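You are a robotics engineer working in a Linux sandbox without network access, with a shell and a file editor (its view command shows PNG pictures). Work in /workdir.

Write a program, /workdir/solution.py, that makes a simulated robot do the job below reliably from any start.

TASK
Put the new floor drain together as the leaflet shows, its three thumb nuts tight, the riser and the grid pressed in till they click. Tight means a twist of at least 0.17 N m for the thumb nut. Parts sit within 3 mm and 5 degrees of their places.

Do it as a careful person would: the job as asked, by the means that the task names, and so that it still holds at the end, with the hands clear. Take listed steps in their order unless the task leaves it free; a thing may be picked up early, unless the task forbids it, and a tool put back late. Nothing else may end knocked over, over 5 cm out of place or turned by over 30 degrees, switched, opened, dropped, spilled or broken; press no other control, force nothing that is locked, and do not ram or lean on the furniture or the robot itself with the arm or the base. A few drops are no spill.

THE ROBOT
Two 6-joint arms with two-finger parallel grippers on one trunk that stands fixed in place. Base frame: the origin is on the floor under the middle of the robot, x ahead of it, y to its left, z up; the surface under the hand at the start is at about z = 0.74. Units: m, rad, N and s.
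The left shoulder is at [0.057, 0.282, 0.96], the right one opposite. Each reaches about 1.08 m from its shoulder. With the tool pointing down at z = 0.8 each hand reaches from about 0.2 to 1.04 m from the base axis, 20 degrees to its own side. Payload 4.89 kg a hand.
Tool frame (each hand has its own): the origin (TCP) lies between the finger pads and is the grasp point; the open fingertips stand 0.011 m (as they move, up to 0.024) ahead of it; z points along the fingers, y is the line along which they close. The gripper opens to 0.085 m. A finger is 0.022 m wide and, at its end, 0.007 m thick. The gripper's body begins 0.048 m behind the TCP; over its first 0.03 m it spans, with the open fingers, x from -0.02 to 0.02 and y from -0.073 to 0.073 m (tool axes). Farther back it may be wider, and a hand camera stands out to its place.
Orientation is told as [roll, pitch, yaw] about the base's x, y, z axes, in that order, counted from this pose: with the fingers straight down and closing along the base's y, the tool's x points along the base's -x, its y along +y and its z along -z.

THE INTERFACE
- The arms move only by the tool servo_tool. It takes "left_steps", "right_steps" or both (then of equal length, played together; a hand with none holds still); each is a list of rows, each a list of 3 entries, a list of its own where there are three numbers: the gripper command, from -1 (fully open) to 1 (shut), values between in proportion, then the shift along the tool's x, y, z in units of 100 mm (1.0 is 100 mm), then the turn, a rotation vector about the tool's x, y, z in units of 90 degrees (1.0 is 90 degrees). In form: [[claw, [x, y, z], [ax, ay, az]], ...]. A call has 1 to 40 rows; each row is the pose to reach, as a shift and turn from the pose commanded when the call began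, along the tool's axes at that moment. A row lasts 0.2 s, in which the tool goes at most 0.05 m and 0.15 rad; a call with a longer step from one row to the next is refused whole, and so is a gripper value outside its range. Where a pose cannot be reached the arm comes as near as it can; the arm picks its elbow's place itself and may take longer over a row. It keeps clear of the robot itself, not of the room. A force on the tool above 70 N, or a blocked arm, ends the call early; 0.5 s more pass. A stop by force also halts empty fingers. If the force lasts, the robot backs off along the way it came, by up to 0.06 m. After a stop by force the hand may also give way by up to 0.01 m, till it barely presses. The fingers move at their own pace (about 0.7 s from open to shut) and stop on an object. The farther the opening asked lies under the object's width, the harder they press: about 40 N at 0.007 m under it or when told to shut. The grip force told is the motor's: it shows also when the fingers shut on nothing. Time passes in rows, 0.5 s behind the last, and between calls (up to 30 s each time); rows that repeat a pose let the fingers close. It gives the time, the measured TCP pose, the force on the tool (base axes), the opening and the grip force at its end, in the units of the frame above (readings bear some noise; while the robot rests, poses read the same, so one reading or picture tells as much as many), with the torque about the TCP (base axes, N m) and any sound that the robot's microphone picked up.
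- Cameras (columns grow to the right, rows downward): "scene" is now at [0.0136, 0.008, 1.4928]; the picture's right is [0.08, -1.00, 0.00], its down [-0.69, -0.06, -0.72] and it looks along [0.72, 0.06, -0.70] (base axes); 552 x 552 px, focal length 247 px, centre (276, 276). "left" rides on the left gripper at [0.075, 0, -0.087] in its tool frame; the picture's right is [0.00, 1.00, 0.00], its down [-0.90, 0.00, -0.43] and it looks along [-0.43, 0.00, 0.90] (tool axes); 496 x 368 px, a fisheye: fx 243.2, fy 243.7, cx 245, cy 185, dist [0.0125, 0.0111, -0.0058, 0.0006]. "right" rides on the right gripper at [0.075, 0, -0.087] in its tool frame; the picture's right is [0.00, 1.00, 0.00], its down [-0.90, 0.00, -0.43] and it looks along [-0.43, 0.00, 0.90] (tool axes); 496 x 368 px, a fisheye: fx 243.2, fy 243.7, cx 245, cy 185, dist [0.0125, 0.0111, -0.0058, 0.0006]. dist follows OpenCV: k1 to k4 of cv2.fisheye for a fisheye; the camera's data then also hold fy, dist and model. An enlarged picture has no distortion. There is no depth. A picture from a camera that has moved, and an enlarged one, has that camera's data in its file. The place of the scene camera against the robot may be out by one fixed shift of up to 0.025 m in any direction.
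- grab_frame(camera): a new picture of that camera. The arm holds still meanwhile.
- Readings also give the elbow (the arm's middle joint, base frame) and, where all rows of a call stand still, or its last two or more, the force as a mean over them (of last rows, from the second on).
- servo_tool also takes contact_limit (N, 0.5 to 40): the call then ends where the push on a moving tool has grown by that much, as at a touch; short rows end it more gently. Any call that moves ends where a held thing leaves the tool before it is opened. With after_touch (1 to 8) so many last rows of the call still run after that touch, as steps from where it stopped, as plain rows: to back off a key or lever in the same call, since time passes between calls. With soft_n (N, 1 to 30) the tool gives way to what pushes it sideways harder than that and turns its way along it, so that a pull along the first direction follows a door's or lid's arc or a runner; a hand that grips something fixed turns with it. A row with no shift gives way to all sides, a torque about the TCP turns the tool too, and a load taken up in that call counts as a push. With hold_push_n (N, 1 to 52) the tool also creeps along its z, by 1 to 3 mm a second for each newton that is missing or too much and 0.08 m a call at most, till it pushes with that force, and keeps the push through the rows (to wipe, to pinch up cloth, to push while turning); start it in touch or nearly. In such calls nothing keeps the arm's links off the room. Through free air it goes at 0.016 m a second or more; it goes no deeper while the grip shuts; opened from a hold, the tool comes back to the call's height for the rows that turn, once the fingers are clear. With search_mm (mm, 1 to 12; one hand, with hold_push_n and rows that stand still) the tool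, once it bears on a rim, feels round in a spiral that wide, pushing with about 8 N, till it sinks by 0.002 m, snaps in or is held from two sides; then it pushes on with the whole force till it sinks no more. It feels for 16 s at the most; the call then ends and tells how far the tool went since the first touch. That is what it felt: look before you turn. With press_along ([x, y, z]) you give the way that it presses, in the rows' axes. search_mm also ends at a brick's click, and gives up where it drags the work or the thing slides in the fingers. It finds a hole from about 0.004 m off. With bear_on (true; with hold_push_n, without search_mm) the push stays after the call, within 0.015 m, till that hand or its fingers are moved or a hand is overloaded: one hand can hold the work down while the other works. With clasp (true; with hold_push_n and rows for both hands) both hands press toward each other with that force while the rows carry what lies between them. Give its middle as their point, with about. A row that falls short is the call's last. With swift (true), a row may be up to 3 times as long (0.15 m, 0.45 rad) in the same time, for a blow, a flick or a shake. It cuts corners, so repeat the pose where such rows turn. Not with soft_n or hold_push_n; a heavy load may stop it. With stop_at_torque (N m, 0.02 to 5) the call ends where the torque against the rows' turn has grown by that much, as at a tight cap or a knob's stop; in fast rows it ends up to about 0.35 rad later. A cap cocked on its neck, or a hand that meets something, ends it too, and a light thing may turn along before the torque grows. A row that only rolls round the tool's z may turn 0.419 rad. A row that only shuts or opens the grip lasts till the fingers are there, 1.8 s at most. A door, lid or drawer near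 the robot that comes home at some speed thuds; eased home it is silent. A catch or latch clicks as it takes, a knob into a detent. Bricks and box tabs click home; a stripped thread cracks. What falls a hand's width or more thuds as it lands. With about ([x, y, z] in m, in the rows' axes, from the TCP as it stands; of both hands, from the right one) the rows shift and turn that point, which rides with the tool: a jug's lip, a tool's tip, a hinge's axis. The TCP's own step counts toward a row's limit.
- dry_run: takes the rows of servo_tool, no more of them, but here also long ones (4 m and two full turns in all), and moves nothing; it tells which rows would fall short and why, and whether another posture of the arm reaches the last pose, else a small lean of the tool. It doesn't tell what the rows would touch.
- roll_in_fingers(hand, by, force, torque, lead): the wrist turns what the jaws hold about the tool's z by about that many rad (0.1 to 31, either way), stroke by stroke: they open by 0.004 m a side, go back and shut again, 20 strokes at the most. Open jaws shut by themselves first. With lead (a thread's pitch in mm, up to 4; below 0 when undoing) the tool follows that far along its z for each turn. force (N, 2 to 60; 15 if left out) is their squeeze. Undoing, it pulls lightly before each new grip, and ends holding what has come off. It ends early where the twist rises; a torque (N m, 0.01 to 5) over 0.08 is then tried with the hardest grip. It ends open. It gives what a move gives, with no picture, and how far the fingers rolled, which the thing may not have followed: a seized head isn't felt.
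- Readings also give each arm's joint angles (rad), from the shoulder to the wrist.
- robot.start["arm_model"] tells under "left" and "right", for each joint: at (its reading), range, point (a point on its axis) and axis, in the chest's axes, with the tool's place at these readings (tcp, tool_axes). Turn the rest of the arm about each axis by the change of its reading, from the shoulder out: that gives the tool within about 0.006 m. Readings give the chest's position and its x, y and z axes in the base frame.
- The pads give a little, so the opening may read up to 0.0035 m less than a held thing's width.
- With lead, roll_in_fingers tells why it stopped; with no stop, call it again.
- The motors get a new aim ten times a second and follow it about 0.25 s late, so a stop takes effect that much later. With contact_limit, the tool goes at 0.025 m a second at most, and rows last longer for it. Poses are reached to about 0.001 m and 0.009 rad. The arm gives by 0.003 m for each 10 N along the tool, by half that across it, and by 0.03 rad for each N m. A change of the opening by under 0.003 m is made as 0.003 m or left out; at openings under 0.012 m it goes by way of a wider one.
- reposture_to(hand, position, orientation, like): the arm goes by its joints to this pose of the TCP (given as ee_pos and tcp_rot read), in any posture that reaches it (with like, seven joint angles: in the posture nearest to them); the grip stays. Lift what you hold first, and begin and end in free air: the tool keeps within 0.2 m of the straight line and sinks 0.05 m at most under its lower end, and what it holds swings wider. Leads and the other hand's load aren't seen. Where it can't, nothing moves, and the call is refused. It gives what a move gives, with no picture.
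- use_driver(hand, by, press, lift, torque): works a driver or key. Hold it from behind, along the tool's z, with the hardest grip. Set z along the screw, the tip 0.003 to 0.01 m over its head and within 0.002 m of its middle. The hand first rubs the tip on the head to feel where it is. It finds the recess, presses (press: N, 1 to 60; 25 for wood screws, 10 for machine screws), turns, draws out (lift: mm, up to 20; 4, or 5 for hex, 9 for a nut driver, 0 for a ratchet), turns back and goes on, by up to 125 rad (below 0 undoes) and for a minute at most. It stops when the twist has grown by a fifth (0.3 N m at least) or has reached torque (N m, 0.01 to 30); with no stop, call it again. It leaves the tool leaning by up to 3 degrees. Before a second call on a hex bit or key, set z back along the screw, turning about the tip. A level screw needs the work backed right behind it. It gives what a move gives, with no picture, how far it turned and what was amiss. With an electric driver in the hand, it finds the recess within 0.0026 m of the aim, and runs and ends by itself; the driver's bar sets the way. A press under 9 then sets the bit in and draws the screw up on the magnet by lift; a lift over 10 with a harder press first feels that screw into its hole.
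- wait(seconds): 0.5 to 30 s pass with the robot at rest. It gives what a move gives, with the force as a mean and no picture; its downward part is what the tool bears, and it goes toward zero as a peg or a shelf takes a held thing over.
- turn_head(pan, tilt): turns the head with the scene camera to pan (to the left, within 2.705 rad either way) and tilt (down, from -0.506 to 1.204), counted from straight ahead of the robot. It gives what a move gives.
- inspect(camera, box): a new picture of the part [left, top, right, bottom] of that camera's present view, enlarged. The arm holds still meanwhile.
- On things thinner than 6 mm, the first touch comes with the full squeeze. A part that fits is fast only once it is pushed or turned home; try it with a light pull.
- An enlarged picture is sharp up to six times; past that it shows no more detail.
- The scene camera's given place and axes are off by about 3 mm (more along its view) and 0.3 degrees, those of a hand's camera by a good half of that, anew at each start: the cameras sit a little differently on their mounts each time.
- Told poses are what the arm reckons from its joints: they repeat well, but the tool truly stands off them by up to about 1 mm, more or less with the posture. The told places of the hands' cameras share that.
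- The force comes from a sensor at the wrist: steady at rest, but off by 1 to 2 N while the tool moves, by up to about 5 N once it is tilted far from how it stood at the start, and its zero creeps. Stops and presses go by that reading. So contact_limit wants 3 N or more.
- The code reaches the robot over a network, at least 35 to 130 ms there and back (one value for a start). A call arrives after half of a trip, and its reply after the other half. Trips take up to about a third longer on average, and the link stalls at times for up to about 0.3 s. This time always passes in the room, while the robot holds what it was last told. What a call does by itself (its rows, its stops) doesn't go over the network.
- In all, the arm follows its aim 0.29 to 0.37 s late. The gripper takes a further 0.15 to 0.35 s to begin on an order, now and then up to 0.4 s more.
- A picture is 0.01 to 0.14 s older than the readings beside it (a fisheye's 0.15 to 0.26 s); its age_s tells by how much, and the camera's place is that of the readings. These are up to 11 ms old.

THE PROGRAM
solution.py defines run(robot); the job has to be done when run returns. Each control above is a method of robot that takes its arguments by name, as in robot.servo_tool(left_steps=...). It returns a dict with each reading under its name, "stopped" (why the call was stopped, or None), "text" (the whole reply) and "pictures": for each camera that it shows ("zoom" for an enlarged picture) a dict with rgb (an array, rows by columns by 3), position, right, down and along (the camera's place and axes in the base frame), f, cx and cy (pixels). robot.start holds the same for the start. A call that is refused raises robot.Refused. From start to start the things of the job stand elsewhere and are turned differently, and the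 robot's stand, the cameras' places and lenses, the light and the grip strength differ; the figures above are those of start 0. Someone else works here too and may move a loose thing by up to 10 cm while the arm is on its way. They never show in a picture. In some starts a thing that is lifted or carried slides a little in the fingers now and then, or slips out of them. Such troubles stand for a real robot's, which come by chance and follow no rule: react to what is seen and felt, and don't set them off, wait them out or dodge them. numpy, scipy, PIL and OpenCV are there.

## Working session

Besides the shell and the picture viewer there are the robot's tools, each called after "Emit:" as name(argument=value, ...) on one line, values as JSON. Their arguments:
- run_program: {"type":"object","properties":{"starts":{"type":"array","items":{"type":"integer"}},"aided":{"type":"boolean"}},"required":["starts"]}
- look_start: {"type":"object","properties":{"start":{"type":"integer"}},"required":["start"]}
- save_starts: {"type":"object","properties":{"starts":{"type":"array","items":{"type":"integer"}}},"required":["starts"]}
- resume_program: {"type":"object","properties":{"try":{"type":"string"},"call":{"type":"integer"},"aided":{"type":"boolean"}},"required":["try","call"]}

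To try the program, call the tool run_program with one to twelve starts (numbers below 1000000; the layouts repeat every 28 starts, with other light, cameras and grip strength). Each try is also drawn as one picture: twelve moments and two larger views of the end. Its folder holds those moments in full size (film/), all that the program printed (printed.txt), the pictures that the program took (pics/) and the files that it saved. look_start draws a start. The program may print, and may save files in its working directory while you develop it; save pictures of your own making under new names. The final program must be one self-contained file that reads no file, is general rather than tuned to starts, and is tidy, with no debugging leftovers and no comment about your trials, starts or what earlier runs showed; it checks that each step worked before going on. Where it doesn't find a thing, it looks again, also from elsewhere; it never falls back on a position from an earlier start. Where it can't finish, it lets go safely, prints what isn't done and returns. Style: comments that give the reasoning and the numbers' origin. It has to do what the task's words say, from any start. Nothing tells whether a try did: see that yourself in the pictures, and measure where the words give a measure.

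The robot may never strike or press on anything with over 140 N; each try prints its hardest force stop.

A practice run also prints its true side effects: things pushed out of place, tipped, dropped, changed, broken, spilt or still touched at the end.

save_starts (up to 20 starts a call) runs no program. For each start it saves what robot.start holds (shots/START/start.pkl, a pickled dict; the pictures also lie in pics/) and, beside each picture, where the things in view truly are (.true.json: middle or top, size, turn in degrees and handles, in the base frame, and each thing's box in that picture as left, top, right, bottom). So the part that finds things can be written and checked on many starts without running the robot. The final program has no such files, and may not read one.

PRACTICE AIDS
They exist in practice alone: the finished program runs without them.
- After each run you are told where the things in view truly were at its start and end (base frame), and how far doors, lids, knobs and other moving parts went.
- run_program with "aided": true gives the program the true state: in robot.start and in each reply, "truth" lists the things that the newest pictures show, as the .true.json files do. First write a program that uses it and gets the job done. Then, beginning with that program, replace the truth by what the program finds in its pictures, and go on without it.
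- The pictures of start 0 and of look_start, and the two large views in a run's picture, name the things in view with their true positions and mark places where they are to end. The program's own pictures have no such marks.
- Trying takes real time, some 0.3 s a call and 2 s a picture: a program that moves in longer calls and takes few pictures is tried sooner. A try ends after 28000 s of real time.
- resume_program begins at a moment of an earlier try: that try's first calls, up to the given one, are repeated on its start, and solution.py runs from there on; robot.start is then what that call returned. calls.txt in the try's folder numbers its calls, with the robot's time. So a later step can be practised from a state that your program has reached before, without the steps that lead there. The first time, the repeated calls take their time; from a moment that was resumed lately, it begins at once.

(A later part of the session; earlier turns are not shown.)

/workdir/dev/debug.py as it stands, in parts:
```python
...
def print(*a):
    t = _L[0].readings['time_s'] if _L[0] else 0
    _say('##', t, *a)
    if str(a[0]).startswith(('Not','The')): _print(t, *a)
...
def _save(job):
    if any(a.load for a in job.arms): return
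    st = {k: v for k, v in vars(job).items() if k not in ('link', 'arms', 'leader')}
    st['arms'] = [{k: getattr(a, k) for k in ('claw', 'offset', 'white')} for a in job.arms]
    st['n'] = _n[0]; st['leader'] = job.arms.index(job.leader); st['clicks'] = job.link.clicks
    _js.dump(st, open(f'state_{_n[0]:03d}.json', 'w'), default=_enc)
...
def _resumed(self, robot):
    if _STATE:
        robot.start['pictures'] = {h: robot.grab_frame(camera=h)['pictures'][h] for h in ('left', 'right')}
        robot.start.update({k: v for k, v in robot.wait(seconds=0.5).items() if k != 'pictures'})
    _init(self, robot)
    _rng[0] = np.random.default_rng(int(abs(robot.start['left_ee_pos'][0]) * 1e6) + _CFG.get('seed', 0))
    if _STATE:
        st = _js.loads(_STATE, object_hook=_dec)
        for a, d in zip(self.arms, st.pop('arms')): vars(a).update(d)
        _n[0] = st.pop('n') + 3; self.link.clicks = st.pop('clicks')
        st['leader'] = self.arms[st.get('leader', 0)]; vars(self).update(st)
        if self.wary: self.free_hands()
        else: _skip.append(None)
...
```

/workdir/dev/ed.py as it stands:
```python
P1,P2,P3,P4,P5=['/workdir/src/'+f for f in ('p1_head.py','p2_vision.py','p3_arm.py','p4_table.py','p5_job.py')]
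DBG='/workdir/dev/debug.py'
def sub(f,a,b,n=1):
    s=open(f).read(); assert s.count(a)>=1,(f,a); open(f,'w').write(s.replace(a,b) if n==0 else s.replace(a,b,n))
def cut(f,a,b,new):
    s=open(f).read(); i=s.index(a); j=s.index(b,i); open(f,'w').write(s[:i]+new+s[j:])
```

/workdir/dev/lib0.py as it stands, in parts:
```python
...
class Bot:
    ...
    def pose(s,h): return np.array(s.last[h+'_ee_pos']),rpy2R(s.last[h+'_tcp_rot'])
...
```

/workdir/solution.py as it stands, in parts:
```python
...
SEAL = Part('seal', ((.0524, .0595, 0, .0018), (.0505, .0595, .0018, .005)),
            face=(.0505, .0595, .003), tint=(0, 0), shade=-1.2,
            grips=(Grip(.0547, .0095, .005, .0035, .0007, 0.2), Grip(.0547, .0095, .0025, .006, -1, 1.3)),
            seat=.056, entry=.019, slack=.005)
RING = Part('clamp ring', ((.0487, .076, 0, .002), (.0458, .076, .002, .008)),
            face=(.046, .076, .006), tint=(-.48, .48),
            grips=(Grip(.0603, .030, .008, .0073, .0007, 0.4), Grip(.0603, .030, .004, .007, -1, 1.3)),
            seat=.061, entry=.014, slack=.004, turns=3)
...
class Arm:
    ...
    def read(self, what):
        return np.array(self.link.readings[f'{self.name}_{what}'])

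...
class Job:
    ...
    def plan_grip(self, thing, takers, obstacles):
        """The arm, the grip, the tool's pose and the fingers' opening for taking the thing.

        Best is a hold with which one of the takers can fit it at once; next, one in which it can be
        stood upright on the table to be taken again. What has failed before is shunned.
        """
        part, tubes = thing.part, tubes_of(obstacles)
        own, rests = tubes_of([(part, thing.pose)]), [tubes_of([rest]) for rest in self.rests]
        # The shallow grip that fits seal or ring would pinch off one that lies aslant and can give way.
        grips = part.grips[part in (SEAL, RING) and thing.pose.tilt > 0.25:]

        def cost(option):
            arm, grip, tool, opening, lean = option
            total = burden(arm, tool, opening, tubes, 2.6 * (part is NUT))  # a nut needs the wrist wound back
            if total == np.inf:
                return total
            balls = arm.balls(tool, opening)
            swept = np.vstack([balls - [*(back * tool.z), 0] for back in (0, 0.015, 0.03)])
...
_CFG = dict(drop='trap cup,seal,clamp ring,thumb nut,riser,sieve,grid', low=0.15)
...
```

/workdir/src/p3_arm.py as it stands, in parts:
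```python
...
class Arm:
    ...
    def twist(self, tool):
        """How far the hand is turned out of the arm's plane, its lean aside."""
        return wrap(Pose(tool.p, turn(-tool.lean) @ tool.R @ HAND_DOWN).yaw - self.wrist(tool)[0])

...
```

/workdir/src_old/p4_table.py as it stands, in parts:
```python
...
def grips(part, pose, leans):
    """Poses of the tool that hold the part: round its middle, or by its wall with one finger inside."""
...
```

Emit:
run_program(starts=[2,5,7,8,10,11], aided=true)

```text
start 2: the program ran to its end; ended at 280 s after 134 calls; force stops 0; side effects: none; picture: runs/024_start2/film.png
truly, at the start (base frame, m): drain pot middle [0.74, -0.019, 0.777], turned -102.0 degrees; trap cup middle [0.917, -0.099, 0.762], turned -80.0 degrees; flange seal middle [0.871, -0.232, 0.754], turned -77.0 degrees; clamp ring middle [0.71, 0.256, 0.756], turned -95.0 degrees; hair sieve middle [1.018, 0.203, 0.754], turned 79.0 degrees; thumb nut middle [0.629, 0.113, 0.748], turned 129.0 degrees; thumb nut middle [0.665, -0.169, 0.748], turned 80.0 degrees; thumb nut middle [0.835, 0.144, 0.748], turned -4.0 degrees; drain riser middle [0.677, -0.27, 0.782], turned -157.0 degrees; drain grid middle [0.68, -0.467, 0.748], turned -91.0 degrees; ring rest middle [0.71, 0.256, 0.746], turned -95.0 degrees; seal rest middle [0.871, -0.232, 0.746], turned -77.0 degrees
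truly, at the end (base frame, m): drain pot middle [0.74, -0.019, 0.777], turned -101.0 degrees; trap cup middle [0.729, -0.017, 0.766], turned 166.0 degrees; flange seal middle [0.871, -0.232, 0.754], turned -77.0 degrees; clamp ring middle [0.71, 0.256, 0.756], turned -95.0 degrees; hair sieve middle [1.018, 0.203, 0.754], turned 79.0 degrees; thumb nut middle [0.629, 0.113, 0.748], turned 129.0 degrees; thumb nut middle [0.665, -0.169, 0.748], turned 80.0 degrees; thumb nut middle [0.835, 0.144, 0.748], turned -4.0 degrees; drain riser middle [0.677, -0.27, 0.782], turned -157.0 degrees; drain grid middle [0.68, -0.467, 0.748], turned -91.0 degrees; seal rest middle [0.871, -0.232, 0.746], turned -77.0 degrees; ring rest middle [0.71, 0.256, 0.746], turned -95.0 degrees; drain leaflet middle [1.102, -0.124, 0.873], turned -89.0 degrees
art in (SEAL, RING) and thing.pose.tilt > 0.25:]
            ~~~~~~~~~~^^^^^^^^^^^^^^^^^^^^^^^^^^^^^^^^^^^^^^^^^^^^^^^^^^
TypeError: slice indices must be integers or None or have an __index__ method

start 5: the program ran to its end; ended at 211 s after 99 calls; force stops 0; side effects: none; picture: runs/024_start5/film.png
truly, at the start (base frame, m): drain pot middle [0.856, 0.016, 0.777], turned -99.0 degrees; trap cup middle [0.73, 0.193, 0.762], turned -118.0 degrees; flange seal middle [0.887, -0.174, 0.754], turned -98.0 degrees; clamp ring middle [0.741, 0.347, 0.756], turned -88.0 degrees; hair sieve middle [0.879, 0.306, 0.754], turned -4.0 degrees; thumb nut middle [0.613, 0.299, 0.748], turned -27.0 degrees; thumb nut middle [0.65, 0.202, 0.748], turned -32.0 degrees; thumb nut middle [0.689, -0.004, 0.748], turned 19.0 degrees; drain riser middle [0.697, -0.29, 0.782], turned 85.0 degrees; drain grid middle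 [0.678, -0.137, 0.748], turned 81.0 degrees; seal rest middle [0.887, -0.174, 0.746], turned -98.0 degrees; ring rest middle [0.741, 0.347, 0.746], turned -88.0 degrees
truly, at the end (base frame, m): drain pot middle [0.856, 0.016, 0.777], turned -100.0 degrees; trap cup middle [0.846, 0.018, 0.766], turned -45.0 degrees; flange seal middle [0.887, -0.174, 0.754], turned -98.0 degrees; clamp ring middle [0.741, 0.347, 0.756], turned -88.0 degrees; hair sieve middle [0.879, 0.306, 0.754], turned -4.0 degrees; thumb nut middle [0.613, 0.299, 0.748], turned -27.0 degrees; thumb nut middle [0.65, 0.202, 0.748], turned -32.0 degrees; thumb nut middle [0.689, -0.004, 0.748], turned 19.0 degrees; drain riser middle [0.697, -0.29, 0.782], turned 85.0 degrees; drain grid middle [0.678, -0.137, 0.748], turned 81.0 degrees; seal rest middle [0.887, -0.174, 0.746], turned -98.0 degrees; drain leaflet middle [1.115, -0.011, 0.873], turned -101.0 degrees; ring rest middle [0.741, 0.347, 0.746], turned -88.0 degrees
art in (SEAL, RING) and thing.pose.tilt > 0.25:]
            ~~~~~~~~~~^^^^^^^^^^^^^^^^^^^^^^^^^^^^^^^^^^^^^^^^^^^^^^^^^^
TypeError: slice indices must be integers or None or have an __index__ method

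start 7: the program ran to its end; ended at 383 s after 186 calls; force stops 0; side effects: none; picture: runs/024_start7/film.png
truly, at the start (base frame, m): drain pot middle [0.833, -0.098, 0.777], turned -84.0 degrees; trap cup middle [0.674, -0.035, 0.762], turned 23.0 degrees; flange seal middle [0.874, -0.272, 0.754], turned -98.0 degrees; clamp ring middle [0.738, 0.269, 0.756], turned -88.0 degrees; hair sieve middle [0.934, 0.13, 0.754], turned 76.0 degrees; thumb nut middle [0.674, -0.24, 0.748], turned 48.0 degrees; thumb nut middle [0.723, 0.056, 0.748], turned -39.0 degrees; thumb nut middle [0.981, -0.076, 0.748], turned -121.0 degrees; drain riser middle [0.965, -0.429, 0.782], turned 137.0 degrees; drain grid middle [0.747, -0.479, 0.748], turned -14.0 degrees; ring rest middle [0.738, 0.269, 0.746], turned -88.0 degrees; seal rest middle [0.874, -0.272, 0.746], turned -98.0 degrees
truly, at the end (base frame, m): drain pot middle [0.812, -0.08, 0.777], turned -80.0 degrees; trap cup middle [0.802, -0.081, 0.766], turned 53.0 degrees; flange seal middle [0.874, -0.272, 0.754], turned -98.0 degrees; clamp ring middle [0.738, 0.269, 0.756], turned -88.0 degrees; hair sieve middle [0.934, 0.13, 0.754], turned 76.0 degrees; thumb nut middle [0.674, -0.24, 0.748], turned 48.0 degrees; thumb nut middle [0.723, 0.056, 0.748], turned -39.0 degrees; thumb nut middle [0.981, -0.076, 0.748], turned -121.0 degrees; drain riser middle [0.965, -0.429, 0.782], turned 137.0 degrees; drain grid middle [0.747, -0.479, 0.748], turned -14.0 degrees; seal rest middle [0.874, -0.272, 0.746], turned -98.0 degrees; ring rest middle [0.738, 0.269, 0.746], turned -88.0 degrees; drain leaflet middle [1.201, -0.113, 0.873], turned -88.0 degrees
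art in (SEAL, RING) and thing.pose.tilt > 0.25:]
            ~~~~~~~~~~^^^^^^^^^^^^^^^^^^^^^^^^^^^^^^^^^^^^^^^^^^^^^^^^^^
TypeError: slice indices must be integers or None or have an __index__ method

start 8: the program ran to its end; ended at 223 s after 107 calls; force stops 0; side effects: none; picture: runs/024_start8/film.png
truly, at the start (base frame, m): drain pot middle [0.81, -0.091, 0.777], turned -90.0 degrees; trap cup middle [1.042, 0.132, 0.762], turned -101.0 degrees; flange seal middle [0.903, -0.307, 0.754], turned -87.0 degrees; clamp ring middle [0.776, 0.218, 0.756], turned -58.0 degrees; hair sieve middle [0.982, -0.055, 0.754], turned -32.0 degrees; thumb nut middle [0.672, -0.148, 0.748], turned -163.0 degrees; thumb nut middle [0.882, 0.031, 0.748], turned 149.0 degrees; thumb nut middle [0.798, 0.051, 0.748], turned -6.0 degrees; drain riser middle [0.747, -0.284, 0.782], turned -10.0 degrees; drain grid middle [0.802, -0.45, 0.748], turned -33.0 degrees; ring rest middle [0.776, 0.218, 0.746], turned -58.0 degrees
truly, at the end (base frame, m): drain pot middle [0.81, -0.091, 0.777], turned -90.0 degrees; trap cup middle [0.799, -0.091, 0.766], turned -57.0 degrees; flange seal middle [0.903, -0.307, 0.754], turned -87.0 degrees; clamp ring middle [0.776, 0.218, 0.756], turned -58.0 degrees; hair sieve middle [0.982, -0.055, 0.754], turned -32.0 degrees; thumb nut middle [0.672, -0.148, 0.748], turned -163.0 degrees; thumb nut middle [0.882, 0.031, 0.748], turned 149.0 degrees; thumb nut middle [0.798, 0.051, 0.748], turned -6.0 degrees; drain riser middle [0.747, -0.284, 0.782], turned -10.0 degrees; drain grid middle [0.802, -0.45, 0.748], turned -33.0 degrees; seal rest middle [0.903, -0.307, 0.746], turned -87.0 degrees; ring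 rest middle [0.776, 0.218, 0.746], turned -58.0 degrees
art in (SEAL, RING) and thing.pose.tilt > 0.25:]
            ~~~~~~~~~~^^^^^^^^^^^^^^^^^^^^^^^^^^^^^^^^^^^^^^^^^^^^^^^^^^
TypeError: slice indices must be integers or None or have an __index__ method

start 10: the program ran to its end; ended at 228 s after 113 calls; force stops 0; side effects: none; picture: runs/024_start10/film.png
truly, at the start (base frame, m): drain pot middle [0.864, 0.024, 0.777], turned -106.0 degrees; trap cup middle [1.025, 0.047, 0.762], turned -126.0 degrees; flange seal middle [0.926, -0.192, 0.754], turned -70.0 degrees; clamp ring middle [0.833, 0.353, 0.756], turned -111.0 degrees; hair sieve middle [0.803, 0.186, 0.754], turned -167.0 degrees; thumb nut middle [0.691, 0.194, 0.748], turned -78.0 degrees; thumb nut middle [0.721, -0.005, 0.748], turned 46.0 degrees; thumb nut middle [0.785, -0.209, 0.748], turned 95.0 degrees; drain riser middle [0.958, -0.412, 0.782], turned -131.0 degrees; drain grid middle [0.773, -0.363, 0.748], turned 18.0 degrees; ring rest middle [0.833, 0.353, 0.746], turned -111.0 degrees
truly, at the end (base frame, m): drain pot middle [0.844, 0.025, 0.777], turned -106.0 degrees; trap cup middle [0.833, 0.028, 0.766], turned -119.0 degrees; flange seal middle [0.926, -0.192, 0.754], turned -70.0 degrees; clamp ring middle [0.833, 0.353, 0.756], turned -111.0 degrees; hair sieve middle [0.803, 0.186, 0.754], turned -167.0 degrees; thumb nut middle [0.691, 0.194, 0.748], turned -78.0 degrees; thumb nut middle [0.721, -0.005, 0.748], turned 46.0 degrees; thumb nut middle [0.785, -0.209, 0.748], turned 95.0 degrees; drain riser middle [0.958, -0.412, 0.782], turned -131.0 degrees; drain grid middle [0.773, -0.363, 0.748], turned 18.0 degrees; seal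 rest middle [0.926, -0.192, 0.746], turned -70.0 degrees; ring rest middle [0.833, 0.353, 0.746], turned -111.0 degrees; drain leaflet middle [1.205, -0.01, 0.873], turned -90.0 degrees
art in (SEAL, RING) and thing.pose.tilt > 0.25:]
            ~~~~~~~~~~^^^^^^^^^^^^^^^^^^^^^^^^^^^^^^^^^^^^^^^^^^^^^^^^^^
TypeError: slice indices must be integers or None or have an __index__ method

start 11: the program ran to its end; ended at 282 s after 143 calls; force stops 0; side effects: none; picture: runs/024_start11/film.png
truly, at the start (base frame, m): drain pot middle [0.745, 0.033, 0.777], turned -92.0 degrees; trap cup middle [0.713, 0.156, 0.762], turned -92.0 degrees; flange seal middle [0.89, -0.156, 0.754], turned -128.0 degrees; clamp ring middle [0.764, 0.299, 0.756], turned -100.0 degrees; hair sieve middle [0.927, 0.122, 0.754], turned 60.0 degrees; thumb nut middle [0.608, -0.113, 0.748], turned -174.0 degrees; thumb nut middle [0.62, -0.019, 0.748], turned 90.0 degrees; thumb nut middle [0.717, -0.16, 0.748], turned -134.0 degrees; drain riser middle [0.691, -0.29, 0.782], turned 7.0 degrees; drain grid middle [0.856, -0.405, 0.748], turned 65.0 degrees; ring rest middle [0.764, 0.299, 0.746], turned -100.0 degrees
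truly, at the end (base frame, m): drain pot middle [0.744, 0.033, 0.777], turned -92.0 degrees; trap cup middle [0.732, 0.034, 0.766], turned -82.0 degrees; flange seal middle [0.89, -0.156, 0.754], turned -128.0 degrees; clamp ring middle [0.764, 0.299, 0.756], turned -100.0 degrees; hair sieve middle [0.927, 0.122, 0.754], turned 60.0 degrees; thumb nut middle [0.608, -0.113, 0.748], turned -174.0 degrees; thumb nut middle [0.62, -0.019, 0.748], turned 90.0 degrees; thumb nut middle [0.717, -0.16, 0.748], turned -134.0 degrees; drain riser middle [0.691, -0.29, 0.782], turned 7.0 degrees; drain grid middle [0.856, -0.405, 0.748], turned 65.0 degrees; ring rest middle [0.764, 0.299, 0.746], turned -100.0 degrees; seal rest middle [0.89, -0.156, 0.746], turned -128.0 degrees; drain leaflet middle [1.117, -0.013, 0.873], turned -86.0 degrees
art in (SEAL, RING) and thing.pose.tilt > 0.25:]
            ~~~~~~~~~~^^^^^^^^^^^^^^^^^^^^^^^^^^^^^^^^^^^^^^^^^^^^^^^^^^
TypeError: slice indices must be integers or None or have an __index__ method
```

```bash
cd /workdir; cat > /tmp/e.py <<'E'
exec(open('/workdir/dev/ed.py').read())
sub(P5,"part.grips[part in (SEAL, RING) and thing.pose.tilt > 0.25:]","part.grips[1:] if part in (SEAL, RING) and thing.pose.tilt > 0.25 else part.grips")
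sub(DBG,"st['n'] = _n[0];","st['time'] = job.link.readings['time_s']; st['n'] = _n[0];")
sub(DBG,"""        st = _js.loads(_STATE, object_hook=_dec)
""","""        st = min(_js.loads(_STATE, object_hook=_dec), key=lambda s: abs(s.get('time', 0) - _t0)); st.pop('time', 0)
""")
sub(DBG,"""    if _STATE:
        robot.start['pictures']""","""    _t0 = robot.start['time_s']
    if _STATE:
        robot.start['pictures']""")
sub(DBG,"int(abs(robot.start['left_ee_pos'][0]) * 1e6) + _CFG.get('seed', 0))","_CFG.get('seed'))")
E
python /tmp/e.py; cat > build.sh <<'E'
#!/bin/bash
# build.sh [dev [state.json ...]]   env CFG = python dict
cd /workdir; cat src/p[1-9]*.py > solution.py
if [ "$1" = dev ]; then shift
  if [ -n "$1" ]; then python - "$@" >> solution.py <<'P'
import sys
print("_STATE = '''[" + ','.join(open(f).read() for f in sys.argv[1:]) + "]'''")
P
  else echo "_STATE = None" >> solution.py; fi
  echo "_CFG = dict(${CFG})" >> solution.py
  cat dev/debug.py >> solution.py
fi
python -c "import ast;ast.parse(open('solution.py').read())" && wc -l solution.py
E
python dev/plan.py 0 1 2 7 8 10 11 12 13; for s in 2 5 7 8 10 11; do X=">>\|offsets" W=110 ./sm 024_start$s | grep -v "Trace\|TypeE\|slipped"; done; CFG="drop='trap cup,seal,clamp ring,thumb nut,riser,sieve,grid', low=0.15" ./build.sh dev
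```

```text
0 [0.77 0.09] cup:l0 seal:r0 ring:l0 nut:l0 nut:l0 nut:l0 riser:r0 sieve:l0/0.1 grid:r0 0.6s
1 [0.85 0.06] cup:l0/0.9 seal:r0 ring:l0 nut:l0/0.1 nut:l0 nut:l0 riser:r0 sieve:l0/0.6 grid:r0 0.4s
2 [ 0.73 -0.02] cup:r2/0.1 seal:r0 ring:l0 nut:l0 nut:r0 nut:l0 riser:r0 sieve:l0/0.3 grid:r0 0.5s
7 [ 0.82 -0.1 ] cup:r0 seal:r0 ring:l0 nut:r0 nut:r0 nut:r0/0.4 riser:r0 sieve:l0/0.1 grid:r0 0.5s
8 [ 0.8  -0.09] cup:l0/0.5 seal:r0 ring:l0 nut:r0 nut:l0 nut:l0 riser:r0 sieve:r0/0.4 grid:r0 0.5s
10 [0.85 0.03] cup:l0/0.6 seal:r0 ring:l0 nut:l0 nut:r0 nut:r0 riser:r0 sieve:l0 grid:r0 0.5s
11 [0.73 0.03] cup:l0 seal:r0 ring:l0 nut:r0 nut:r0 nut:r0 riser:r0 sieve:l0/0.1 grid:r0 0.4s
12 [0.73 0.1 ] cup:l2/0.1 seal:r0 ring:l0 nut:l0 nut:l0 nut:l0 riser:r0 sieve:r0/0.2 grid:r0 0.5s
13 [0.74 0.03] cup:l1/0.1 seal:r0 ring:l0 nut:l0 nut:r0 nut:r0 riser:r0 sieve:l0/0.1 grid:r0 0.5s
 plan right 2 slant 0.12 lean 0.12 twist 0.05 plan right 0 slant 0.00 lean 0.00 twist -0.22
89.1 REHEARSED DROP cup near 0.123
127.6 discern 63 cup q=0.69 mid=[0.9794, -0.1701, 0.7625] tilt=180.0 err [1.4 -0.1 0.5] tilt 180 cpu=4.5
146.5 discern 70 cup q=0.88 mid=[0.9785, -0.1701, 0.7607] tilt=180.0 err [0.5 -0.1 -1.3] tilt 180 cpu=3.9 plan right 2 slant 0.64 lean 2.50 twist -0.15
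185.2 discern 89 cup q=0.88 mid=[0.7563, -0.359, 0.7683] tilt=90.0 err [0.3 -0. 0.3] tilt 90 cpu=3.8 plan right 2 slant 0.27 lean 1.30 twist 2.14
228.2 discern 107 cup q=0.91 mid=[0.7567, -0.3631, 0.7618] tilt=0.0 err [-0.3 -0.1 -0.2] tilt 0 cpu=3.9 plan right 0 slant 0.00 lean 0.00 twist -0.15
258.8 gap 0.4
275.8 discern 132 cup q=0.82 mid=[0.7289, -0.0166, 0.7671] tilt=0.0 err [-0.1 0.4 1.1] tilt 0 cpu=3.2
 plan left 0 slant 0.00 lean 0.00 twist -0.13
74.6 REHEARSED DROP cup near 0.026
112.3 discern 55 cup q=0.82 mid=[0.8517, 0.0231, 0.7759] tilt=14.8 err [-0.3 1.1 3.9] tilt 16 cpu=3.6 plan right 0 slant 0.26 lean 0.00 twist 0.29
127.6 LA: the fingers met something on their way to the cup.
158.7 discern 77 cup q=0.91 mid=[0.8526, 0.024, 0.7729] tilt=15.9 err [-0.4 1. 0.9] tilt 16 cpu=3.6 plan left 0 slant 0.28 lean 0.00 twist -2.13
187.4 gap 0.1
205.4 discern 97 cup q=0.89 mid=[0.8462, 0.0191, 0.7659] tilt=0.0 err [0.2 1.1 -0.1] tilt 0 cpu=3.7
 plan right 0 slant 0.00 lean 0.00 twist -0.05 plan right 0 slant 0.00 lean 0.00 twist -0.11
84.0 LA: the fingers missed the cup.
118.8 discern 59 cup q=0.90 mid=[0.7102, -0.0253, 0.7622] tilt=0.0 err [0.2 -0.3 0.2] tilt 0 cpu=3.8
137.1 discern 66 cup q=0.84 mid=[0.7102, -0.0254, 0.7623] tilt=0.0 err [0.2 -0.4 0.3] tilt 0 cpu=3.6 plan right 0 slant 0.00 lean 0.00 twist 2.25
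161.2 REHEARSED DROP cup near 0.019
198.9 discern 96 cup q=0.84 mid=[0.7869, -0.0806, 0.7773] tilt=75.6 err [-0.1 -0.6 1.3] tilt 75 cpu=3.4
216.8 discern 103 cup q=0.77 mid=[0.7865, -0.081, 0.7772] tilt=73.7 err [-0.5 -1. 1.2] tilt 75 cpu=3.6 plan right 0 slant 0.96 lean 0.40 twist 0.78
230.6 LA: the fingers missed the cup.
266.1 discern 127 cup q=0.77 mid=[0.8107, -0.088, 0.7728] tilt=90.0 err [-0.3 -0. 0.8] tilt 91 cpu=3.4 plan right 3 slant 0.00 lean 1.57 twist -1.22
312.3 discern 147 cup q=0.90 mid=[0.803, 0.089, 0.7618] tilt=0.0 err [-1. 0. -0.2] tilt 0 cpu=3.8 plan left 0 slant 0.00 lean 0.00 twist -0.01
341.8 gap 0.5
361.6 discern 173 cup q=0.85 mid=[0.8113, -0.0866, 0.7662] tilt=0.0 err [-0.7 -0.6 0.2] tilt 0 cpu=3.5 plan right 0 slant 0.00 lean 0.00 twist -0.01
 plan left 0 slant 0.50 lean 0.50 twist -0.12
93.2 discern 41 cup q=0.87 mid=[0.8608, 0.1001, 0.7618] tilt=0.0 err [-0.2 0.1 -0.2] tilt 0 cpu=3.8 plan left 0 slant 0.00 lean 0.00 twist -0.04
115.3 REHEARSED DROP cup near 0.096
154.6 discern 75 cup q=0.89 mid=[0.7083, -0.199, 0.7628] tilt=0.0 err [0.3 0. 0.8] tilt 0 cpu=3.8
173.1 discern 82 cup q=0.85 mid=[0.7082, -0.199, 0.7617] tilt=0.0 err [0.2 0. -0.3] tilt 0 cpu=3.5 plan right 0 slant 0.00 lean 0.00 twist -1.44
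201.1 gap 0.3
217.5 discern 105 cup q=0.88 mid=[0.7989, -0.0909, 0.7665] tilt=0.0 err [-0.1 0.1 0.5] tilt 0 cpu=3.6
 plan left 0 slant 0.00 lean 0.00 twist -0.03 plan left 0 slant 0.60 lean 0.60 twist -0.33
116.5 discern 56 cup q=0.91 mid=[0.7411, -0.1203, 0.7621] tilt=0.0 err [0.1 -0.3 0.1] tilt 0 cpu=3.9 plan right 0 slant 0.00 lean 0.00 twist 0.03
139.4 REHEARSED DROP cup near 0.109
179.9 discern 90 cup q=0.86 mid=[0.7657, 0.1076, 0.7627] tilt=0.0 err [0.7 0.6 0.7] tilt 0 cpu=3.6 plan left 0 slant 0.00 lean 0.00 twist -0.54
204.4 gap 1.3
222.8 discern 111 cup q=0.87 mid=[0.8326, 0.0283, 0.7666] tilt=0.0 err [-0.4 0.3 0.6] tilt 0 cpu=3.6

44.9 LA: the pot is not where it was. plan left 0 slant 0.00 lean 0.00 twist -0.85
116.3 REHEARSED DROP cup near 0.078
152.0 discern 80 cup q=0.90 mid=[0.8499, 0.101, 0.7613] tilt=0.0 err [0.9 0. -0.7] tilt 0 cpu=3.8
170.2 discern 87 cup q=0.81 mid=[0.8496, 0.1007, 0.762] tilt=0.0 err [0.6 -0.3 -0. ] tilt 0 cpu=3.8 plan left 0 slant 0.00 lean 0.00 twist 0.75
183.3 LA: the fingers missed the cup.
215.9 discern 111 cup q=0.71 mid=[0.8352, 0.1814, 0.7628] tilt=0.0 err [0.2 0.4 0.8] tilt 0 cpu=4.7
234.9 discern 118 cup q=0.85 mid=[0.8355, 0.1814, 0.7621] tilt=0.0 err [0.5 0.4 0.1] tilt 0 cpu=3.9 plan left 0 slant 0.00 lean 0.00 twist -0.13
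260.2 gap -0.1
277.7 discern 141 cup q=0.84 mid=[0.7328, 0.0338, 0.7668] tilt=0.0 err [0.8 -0.2 0.8] tilt 0 cpu=3.4
1796 solution.py
```

```bash
cd /workdir; grep -n "fit pot\|pins\|afresh" runs/024_start11/log.txt | head -22 | cut -c1-170
```

```text
15:   fit pot q=0.87 p=[0.7344, 0.0345, 0.7387] moved(tool)=[-3.7  1.1  1.3] tilt=0.0 err [ 0.4  1.1 -0.8] tilt 0 yaw -92.0
16:   pins yaw=-1.6 turned=-1.6 k=1.55
17:   fit pot q=0.87 p=[0.7344, 0.0346, 0.7386] moved(tool)=[-0.   0.   0.1] tilt=0.0 err [ 0.3  1.2 -0.9] tilt 0 yaw -92.0
20:   fit pot q=0.97 p=[0.7338, 0.0337, 0.7386] moved(tool)=[ 0.2 -1.   0.1] tilt=0.0 err [-0.2  0.3 -0.9] tilt 0 yaw -92.0
21:   pins yaw=-1.6 turned=0.0 k=1.75
22:   fit pot q=0.97 p=[0.7338, 0.0337, 0.7385] moved(tool)=[-0. -0.  0.] tilt=0.0 err [-0.2  0.3 -1. ] tilt 0 yaw -92.0
25:   fit pot q=0.89 p=[0.733, 0.0339, 0.7388] moved(tool)=[-0.3 -0.8 -0.2] tilt=0.0 err [-1.   0.5 -0.7] tilt 0 yaw -92.0
26:   pins yaw=-1.6 turned=0.0 k=1.56
27:   fit pot q=0.89 p=[0.733, 0.0339, 0.7388] moved(tool)=[ 0.  0. -0.] tilt=0.0 err [-1.   0.5 -0.7] tilt 0 yaw -92.0
31:   fit pot q=0.37 p=[0.7347, 0.0349, 0.7396] moved(tool)=[0.5 1.2 0.4] tilt=0.0 err [0.7 1.5 0.1] tilt 0 yaw -92.0
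34:   fit pot q=0.37 p=[0.7346, 0.0345, 0.7395] moved(tool)=[-2.2 -0.6  0.5] tilt=0.0 err [0.6 1.1 0. ] tilt 0 yaw -92.0
36:## 44.9 Looking afresh: the pot is not where it was.
54:   fit pot q=0.89 p=[0.7338, 0.0342, 0.7398] moved(tool)=[-0.  -0.1  0.2] tilt=0.0 err [-0.2  0.8  0.3] tilt 0 yaw -92.0
55:   pins yaw=-1.8 turned=-0.2 k=1.68
56:   fit pot q=0.90 p=[0.7338, 0.0342, 0.7398] moved(tool)=[-0.  0.  0.] tilt=0.0 err [-0.2  0.8  0.3] tilt 0 yaw -92.0
59:   fit pot q=0.97 p=[0.7336, 0.0339, 0.7402] moved(tool)=[ 0.1 -0.3 -0.4] tilt=0.0 err [-0.4  0.5  0.7] tilt 0 yaw -92.0
60:   pins yaw=-1.6 turned=0.2 k=1.93
61:   fit pot q=0.97 p=[0.7336, 0.0339, 0.7403] moved(tool)=[ 0.  0. -0.] tilt=0.0 err [-0.4  0.5  0.8] tilt 0 yaw -92.0
64:   fit pot q=0.87 p=[0.7337, 0.0342, 0.7404] moved(tool)=[ 0.3 -0.1 -0.1] tilt=0.0 err [-0.3  0.8  0.9] tilt 0 yaw -92.0
65:   pins yaw=-1.6 turned=0.0 k=1.57
66:   fit pot q=0.87 p=[0.7337, 0.0342, 0.7404] moved(tool)=[ 0.  0. -0.] tilt=0.0 err [-0.3  0.8  0.9] tilt 0 yaw -92.0
70:   fit pot q=0.54 p=[0.7334, 0.0332, 0.7383] moved(tool)=[-0.8 -0.5  1.7] tilt=0.0 err [-0.6 -0.2 -1.2] tilt 0 yaw -92.0
```

Emit:
run_program(starts=[2,7,8,10,12,13], aided=true)

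```text
start 2: the program ran to its end; ended at 288 s after 147 calls; force stops 0; side effects: none; picture: runs/025_start2/film.png
truly, at the start (base frame, m): drain pot middle [0.74, -0.019, 0.777], turned -102.0 degrees; trap cup middle [0.917, -0.099, 0.762], turned -80.0 degrees; flange seal middle [0.871, -0.232, 0.754], turned -77.0 degrees; clamp ring middle [0.71, 0.256, 0.756], turned -95.0 degrees; hair sieve middle [1.018, 0.203, 0.754], turned 79.0 degrees; thumb nut middle [0.629, 0.113, 0.748], turned 129.0 degrees; thumb nut middle [0.665, -0.169, 0.748], turned 80.0 degrees; thumb nut middle [0.835, 0.144, 0.748], turned -4.0 degrees; drain riser middle [0.677, -0.27, 0.782], turned -157.0 degrees; drain grid middle [0.68, -0.467, 0.748], turned -91.0 degrees; ring rest middle [0.71, 0.256, 0.746], turned -95.0 degrees; seal rest middle [0.871, -0.232, 0.746], turned -77.0 degrees
truly, at the end (base frame, m): drain pot middle [0.74, -0.012, 0.777], turned -102.0 degrees; trap cup middle [0.729, -0.009, 0.766], turned -16.0 degrees; flange seal middle [0.75, -0.068, 0.789], turned -123.0 degrees; clamp ring middle [0.71, 0.256, 0.756], turned -95.0 degrees; hair sieve middle [1.018, 0.203, 0.754], turned 79.0 degrees; thumb nut middle [0.629, 0.113, 0.748], turned 129.0 degrees; thumb nut middle [0.665, -0.169, 0.748], turned 80.0 degrees; thumb nut middle [0.835, 0.144, 0.748], turned -4.0 degrees; drain riser middle [0.677, -0.27, 0.782], turned -157.0 degrees; drain grid middle [0.68, -0.467, 0.748], turned -91.0 degrees; seal rest middle [0.871, -0.233, 0.746], turned -77.0 degrees; ring rest middle [0.71, 0.256, 0.746], turned -95.0 degrees; drain leaflet middle [1.102, -0.124, 0.873], turned -89.0 degrees
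287.6 Not done: fit the seal, fit the clamp ring, start a thumb nut, start a thumb nut, start a thumb nut, tighten a thumb nut, tighten a thumb nut, tighten a thumb nut, fit the riser, press the riser in, fit the sieve, press the grid in.

start 7: the program ran to its end; ended at 1840 s after 930 calls; force stops 0; side effects: none; picture: runs/025_start7/film.png
truly, at the start (base frame, m): drain pot middle [0.833, -0.098, 0.777], turned -84.0 degrees; trap cup middle [0.674, -0.035, 0.762], turned 23.0 degrees; flange seal middle [0.874, -0.272, 0.754], turned -98.0 degrees; clamp ring middle [0.738, 0.269, 0.756], turned -88.0 degrees; hair sieve middle [0.934, 0.13, 0.754], turned 76.0 degrees; thumb nut middle [0.674, -0.24, 0.748], turned 48.0 degrees; thumb nut middle [0.723, 0.056, 0.748], turned -39.0 degrees; thumb nut middle [0.981, -0.076, 0.748], turned -121.0 degrees; drain riser middle [0.965, -0.429, 0.782], turned 137.0 degrees; drain grid middle [0.747, -0.479, 0.748], turned -14.0 degrees; ring rest middle [0.738, 0.269, 0.746], turned -88.0 degrees; seal rest middle [0.874, -0.272, 0.746], turned -98.0 degrees
truly, at the end (base frame, m): drain pot middle [0.811, -0.078, 0.777], turned -87.0 degrees; trap cup middle [0.8, -0.078, 0.766], turned 13.0 degrees; clamp ring middle [0.8, -0.079, 0.805], turned -87.0 degrees; hair sieve middle [0.799, -0.079, 0.82], turned 144.0 degrees; thumb nut middle [0.736, -0.083, 0.817], turned -44.0 degrees; thumb nut middle [0.829, -0.022, 0.817], turned 45.0 degrees; thumb nut middle [0.835, -0.132, 0.817], turned -14.0 degrees; drain riser middle [0.8, -0.079, 0.8], turned 160.0 degrees; drain grid middle [0.8, -0.079, 0.846], turned 99.0 degrees; ring rest middle [0.738, 0.269, 0.746],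 turned -88.0 degrees; seal rest middle [0.873, -0.273, 0.746], turned -98.0 degrees
1840.1 The drain is put together.

start 8: the program ran to its end; ended at 1278 s after 601 calls; force stops 0; side effects: none; picture: runs/025_start8/film.png
truly, at the start (base frame, m): drain pot middle [0.81, -0.091, 0.777], turned -90.0 degrees; trap cup middle [1.042, 0.132, 0.762], turned -101.0 degrees; flange seal middle [0.903, -0.307, 0.754], turned -87.0 degrees; clamp ring middle [0.776, 0.218, 0.756], turned -58.0 degrees; hair sieve middle [0.982, -0.055, 0.754], turned -32.0 degrees; thumb nut middle [0.672, -0.148, 0.748], turned -163.0 degrees; thumb nut middle [0.882, 0.031, 0.748], turned 149.0 degrees; thumb nut middle [0.798, 0.051, 0.748], turned -6.0 degrees; drain riser middle [0.747, -0.284, 0.782], turned -10.0 degrees; drain grid middle [0.802, -0.45, 0.748], turned -33.0 degrees; ring rest middle [0.776, 0.218, 0.746], turned -58.0 degrees
truly, at the end (base frame, m): drain pot middle [0.812, -0.088, 0.777], turned -93.0 degrees; trap cup middle [0.798, -0.096, 0.775], turned -139.0 degrees; clamp ring middle [0.801, -0.087, 0.805], turned 27.0 degrees; hair sieve middle [0.982, -0.055, 0.754], turned -32.0 degrees; thumb nut middle [0.737, -0.084, 0.817], turned -170.0 degrees; thumb nut middle [0.83, -0.144, 0.817], turned 157.0 degrees; thumb nut middle [0.835, -0.033, 0.817], turned 35.0 degrees; drain riser middle [0.798, -0.094, 0.817], turned -42.0 degrees; drain grid middle [0.802, -0.45, 0.748], turned -33.0 degrees; ring rest middle [0.776, 0.218, 0.746], turned -58.0 degrees
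1278.4 Not done: fit the riser, press the riser in, fit the sieve, press the grid in.

start 10: the program ran to its end; ended at 1743 s after 855 calls; force stops 0; side effects: none; picture: runs/025_start10/film.png
truly, at the start (base frame, m): drain pot middle [0.864, 0.024, 0.777], turned -106.0 degrees; trap cup middle [1.025, 0.047, 0.762], turned -126.0 degrees; flange seal middle [0.926, -0.192, 0.754], turned -70.0 degrees; clamp ring middle [0.833, 0.353, 0.756], turned -111.0 degrees; hair sieve middle [0.803, 0.186, 0.754], turned -167.0 degrees; thumb nut middle [0.691, 0.194, 0.748], turned -78.0 degrees; thumb nut middle [0.721, -0.005, 0.748], turned 46.0 degrees; thumb nut middle [0.785, -0.209, 0.748], turned 95.0 degrees; drain riser middle [0.958, -0.412, 0.782], turned -131.0 degrees; drain grid middle [0.773, -0.363, 0.748], turned 18.0 degrees; ring rest middle [0.833, 0.353, 0.746], turned -111.0 degrees
truly, at the end (base frame, m): drain pot middle [0.844, 0.022, 0.777], turned -111.0 degrees; trap cup middle [0.834, 0.026, 0.766], turned -102.0 degrees; clamp ring middle [0.834, 0.026, 0.805], turned -110.0 degrees; hair sieve middle [0.834, 0.026, 0.82], turned -106.0 degrees; thumb nut middle [0.884, 0.066, 0.817], turned 10.0 degrees; thumb nut middle [0.774, 0.05, 0.817], turned -134.0 degrees; thumb nut middle [0.843, -0.037, 0.817], turned -11.0 degrees; drain riser middle [0.834, 0.026, 0.8], turned 155.0 degrees; drain grid middle [0.834, 0.033, 0.849], turned 65.0 degrees; ring rest middle [0.833, 0.353, 0.746], turned -111.0 degrees
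1743.3 Not done: press the grid in.

start 12: the program ran to its end; ended at 282 s after 155 calls; force stops 0; side effects: none; picture: runs/025_start12/film.png
truly, at the start (base frame, m): drain pot middle [0.737, 0.104, 0.777], turned -94.0 degrees; trap cup middle [0.94, 0.089, 0.762], turned -35.0 degrees; flange seal middle [0.875, -0.225, 0.754], turned -117.0 degrees; clamp ring middle [0.741, 0.309, 0.756], turned -91.0 degrees; hair sieve middle [0.952, -0.087, 0.754], turned -179.0 degrees; thumb nut middle [0.608, 0.168, 0.748], turned -15.0 degrees; thumb nut middle [0.869, 0.331, 0.748], turned 77.0 degrees; thumb nut middle [0.664, -0.082, 0.748], turned 72.0 degrees; drain riser middle [0.674, -0.242, 0.782], turned 176.0 degrees; drain grid middle [0.79, -0.39, 0.748], turned 114.0 degrees; ring rest middle [0.741, 0.309, 0.746], turned -91.0 degrees; seal rest middle [0.875, -0.225, 0.746], turned -117.0 degrees
truly, at the end (base frame, m): drain pot middle [0.737, 0.104, 0.777], turned -94.0 degrees; trap cup middle [0.94, 0.089, 0.762], turned -35.0 degrees; flange seal middle [0.875, -0.225, 0.754], turned -117.0 degrees; clamp ring middle [0.741, 0.309, 0.756], turned -91.0 degrees; hair sieve middle [0.952, -0.087, 0.754], turned -179.0 degrees; thumb nut middle [0.608, 0.168, 0.748], turned -15.0 degrees; thumb nut middle [0.869, 0.331, 0.748], turned 77.0 degrees; thumb nut middle [0.664, -0.082, 0.748], turned 72.0 degrees; drain riser middle [0.674, -0.242, 0.782], turned 176.0 degrees; drain grid middle [0.79, -0.39, 0.748], turned 114.0 degrees; ring rest middle [0.741, 0.309, 0.746], turned -91.0 degrees
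281.7 Not done: fit the trap cup, fit the seal, fit the clamp ring, start a thumb nut, start a thumb nut, start a thumb nut, tighten a thumb nut, tighten a thumb nut, tighten a thumb nut, fit the riser, press the riser in, fit the sieve, press the grid in.

start 13: the program ran to its end; ended at 605 s after 298 calls; force stops 0; side effects: none; picture: runs/025_start13/film.png
truly, at the start (base frame, m): drain pot middle [0.751, 0.034, 0.777], turned -95.0 degrees; trap cup middle [0.895, 0.012, 0.762], turned 104.0 degrees; flange seal middle [0.869, -0.207, 0.754], turned -71.0 degrees; clamp ring middle [0.769, 0.267, 0.756], turned -98.0 degrees; hair sieve middle [0.972, 0.223, 0.754], turned -16.0 degrees; thumb nut middle [0.626, 0.193, 0.748], turned -72.0 degrees; thumb nut middle [0.611, -0.045, 0.748], turned 0.0 degrees; thumb nut middle [0.693, -0.162, 0.748], turned 49.0 degrees; drain riser middle [0.709, -0.282, 0.782], turned 178.0 degrees; drain grid middle [0.761, -0.484, 0.748], turned 103.0 degrees; ring rest middle [0.769, 0.267, 0.746], turned -98.0 degrees; seal rest middle [0.869, -0.207, 0.746], turned -71.0 degrees
truly, at the end (base frame, m): drain pot middle [0.748, 0.039, 0.777], turned -92.0 degrees; trap cup middle [0.737, 0.039, 0.766], turned -177.0 degrees; flange seal middle [0.737, 0.041, 0.798], turned -70.0 degrees; clamp ring middle [0.781, 0.128, 0.782], turned -84.0 degrees; hair sieve middle [0.972, 0.223, 0.754], turned -16.0 degrees; thumb nut middle [0.626, 0.193, 0.748], turned -72.0 degrees; thumb nut middle [0.611, -0.045, 0.748], turned 0.0 degrees; thumb nut middle [0.693, -0.162, 0.748], turned 49.0 degrees; drain riser middle [0.709, -0.282, 0.782], turned 178.0 degrees; drain grid middle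 [0.761, -0.484, 0.748], turned 103.0 degrees; ring rest middle [0.769, 0.267, 0.746], turned -98.0 degrees; seal rest middle [0.869, -0.208, 0.746], turned -71.0 degrees
604.9 Not done: fit the clamp ring, start a thumb nut, start a thumb nut, start a thumb nut, tighten a thumb nut, tighten a thumb nut, tighten a thumb nut, fit the riser, press the riser in, fit the sieve, press the grid in.
```

```bash
cd /workdir; cat > sm <<'E'
#!/bin/bash
# sm run : the ## lines, short
grep -h "^##\|plan \|Traceback\|Error" /workdir/runs/$1*/log.txt | grep -v "${X:->>\|offsets\|slipped out}" | sed -e 's/^## //; s/  */ /g; s/\[ /[/g; s/thumb //; s/trap //; s/clamp //; s/Looking afresh/LA/; s/ yaw [-0-9.]*//; s/ cpu=.*//; s/REHEARSED //; s/discern /d/; s/mid=//; s/, /,/g; s/plan \([lr]\)[a-z]* \([0-9]\) slant \(...\). lean \(...\). twist.*/plan \1\2 \3\/\4/; s/^\([0-9]*\)\.[0-9] /\1 /; s/\(0\.[0-9][0-9][0-9]\)[0-9]/\1/g; s/Not done.*/Not done/' | cut -c1-${W:-110} | awk '{ if ($0 ~ /^ plan/ || $2 ~ /gap|slide|pull|torque/) printf " %s", $0; else printf "\n%s", $0 } END {print ""}'
E
for s in 2 12 13; do echo == $s; ./sm 025_start$s; done
```

```text
== 2
  plan r2 0.1/0.1  plan r0 0.0/0.0
89 DROP cup near 0.008
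126 d63 cup q=0.88 [0.729,-0.016,0.768] tilt=0.0 err [-0. 0.2 2.1] tilt 0  plan r0 0.0/0.0
147 DROP seal near 0.050
182 d97 seal q=0.66 [0.754,-0.072,0.789] tilt=55.5 err [0. 0.2 0.4] tilt 55  plan r1 0.2/0.7
194 LA: the fingers met something on their way to the seal.
225 d118 seal q=0.87 [0.753,-0.070,0.787] tilt=52.0 err [0.1 0.6 -0. ] tilt 52  plan r1 0.8/0.2
238 LA: the fingers missed the seal.
272 d141 seal q=0.87 [0.749,-0.067,0.790] tilt=57.3 err [-0.3 -0.1 0.5] tilt 57  plan r1 0.7/0.4
284 LA: there is no free spot for the seal.
284 LA: there is no free spot for the seal.
284 LA: there is no free spot for the seal.
284 LA: there is no free spot for the seal.
287 Not done
== 12

45 LA: the pot is not where it was.
85 LA: the pot is not where it was.
123 LA: the pot is not where it was.
161 LA: the pot is not where it was.
200 LA: the pot is not where it was.
237 LA: the pot is not where it was.
276 LA: the pot is not where it was.
281 Not done
== 13
  plan l1 0.1/0.1  plan l0 0.0/0.0
89 DROP cup near 0.036
126 d66 cup q=0.84 [0.737,0.034,0.772] tilt=90.0 err [-0.6 0.4 1.6] tilt 91
144 d73 cup q=0.74 [0.737,0.034,0.772] tilt=90.0 err [-0.2 0.6 1. ] tilt 91  plan l3 0.0/1.5
188 d91 cup q=0.92 [0.858,0.139,0.761] tilt=180.0 err [-1.3 0.4 -1. ] tilt 180  plan l2 1.0/2.0
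235 d110 cup q=0.86 [0.881,0.126,0.767] tilt=90.0 err [-1.1 -0.1 -0.7] tilt 91  plan r2 0.7/0.8
286 d130 cup q=0.91 [0.878,0.140,0.762] tilt=0.0 err [-0.6 0.7 -0. ] tilt 0  plan l0 0.0/0.0 311 gap 0.6
328 d153 cup q=0.87 [0.739,0.033,0.766] tilt=0.0 err [-1. -0.1 0.2] tilt 0  plan r0 0.0/0.0
352 DROP seal near 0.076
390 d188 seal q=0.79 [0.765,-0.027,0.786] tilt=51.4 err [0.5 0. -0.5] tilt 51  plan l1 0.2/0.7
405 LA: the fingers met something on their way to the seal.
437 d210 seal q=0.92 [0.765,-0.024,0.784] tilt=47.3 err [0.7 -0.2 -0.9] tilt 47  plan r1 0.6/0.2
479 d230 seal q=0.95 [0.877,0.142,0.742] tilt=0.0 err [-1. -0.5 -0. ] tilt 0  plan l0 0.0/0.0 499 gap 2.2
515 d251 seal q=0.80 [0.735,0.040,0.798] tilt=0.0 err [-1.1 -0.1 0.4] tilt 0  plan l0 0.0/0.0
537 DROP ring near 0.065
572 d285 ring q=0.88 [0.779,0.127,0.782] tilt=31.1 err [-1.1 -0.4 0.3] tilt 31
590 d292 ring q=0.91 [0.779,0.127,0.781] tilt=31.1 err [-1.4 -0.3 -0.5] tilt 31  plan l1 0.2/0.4
602 LA: there is no free spot for the ring.
602 LA: there is no free spot for the ring.
602 LA: there is no free spot for the ring.
602 LA: there is no free spot for the ring.
602 LA: there is no free spot for the ring.
602 LA: there is no free spot for the ring.
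604 Not done
```

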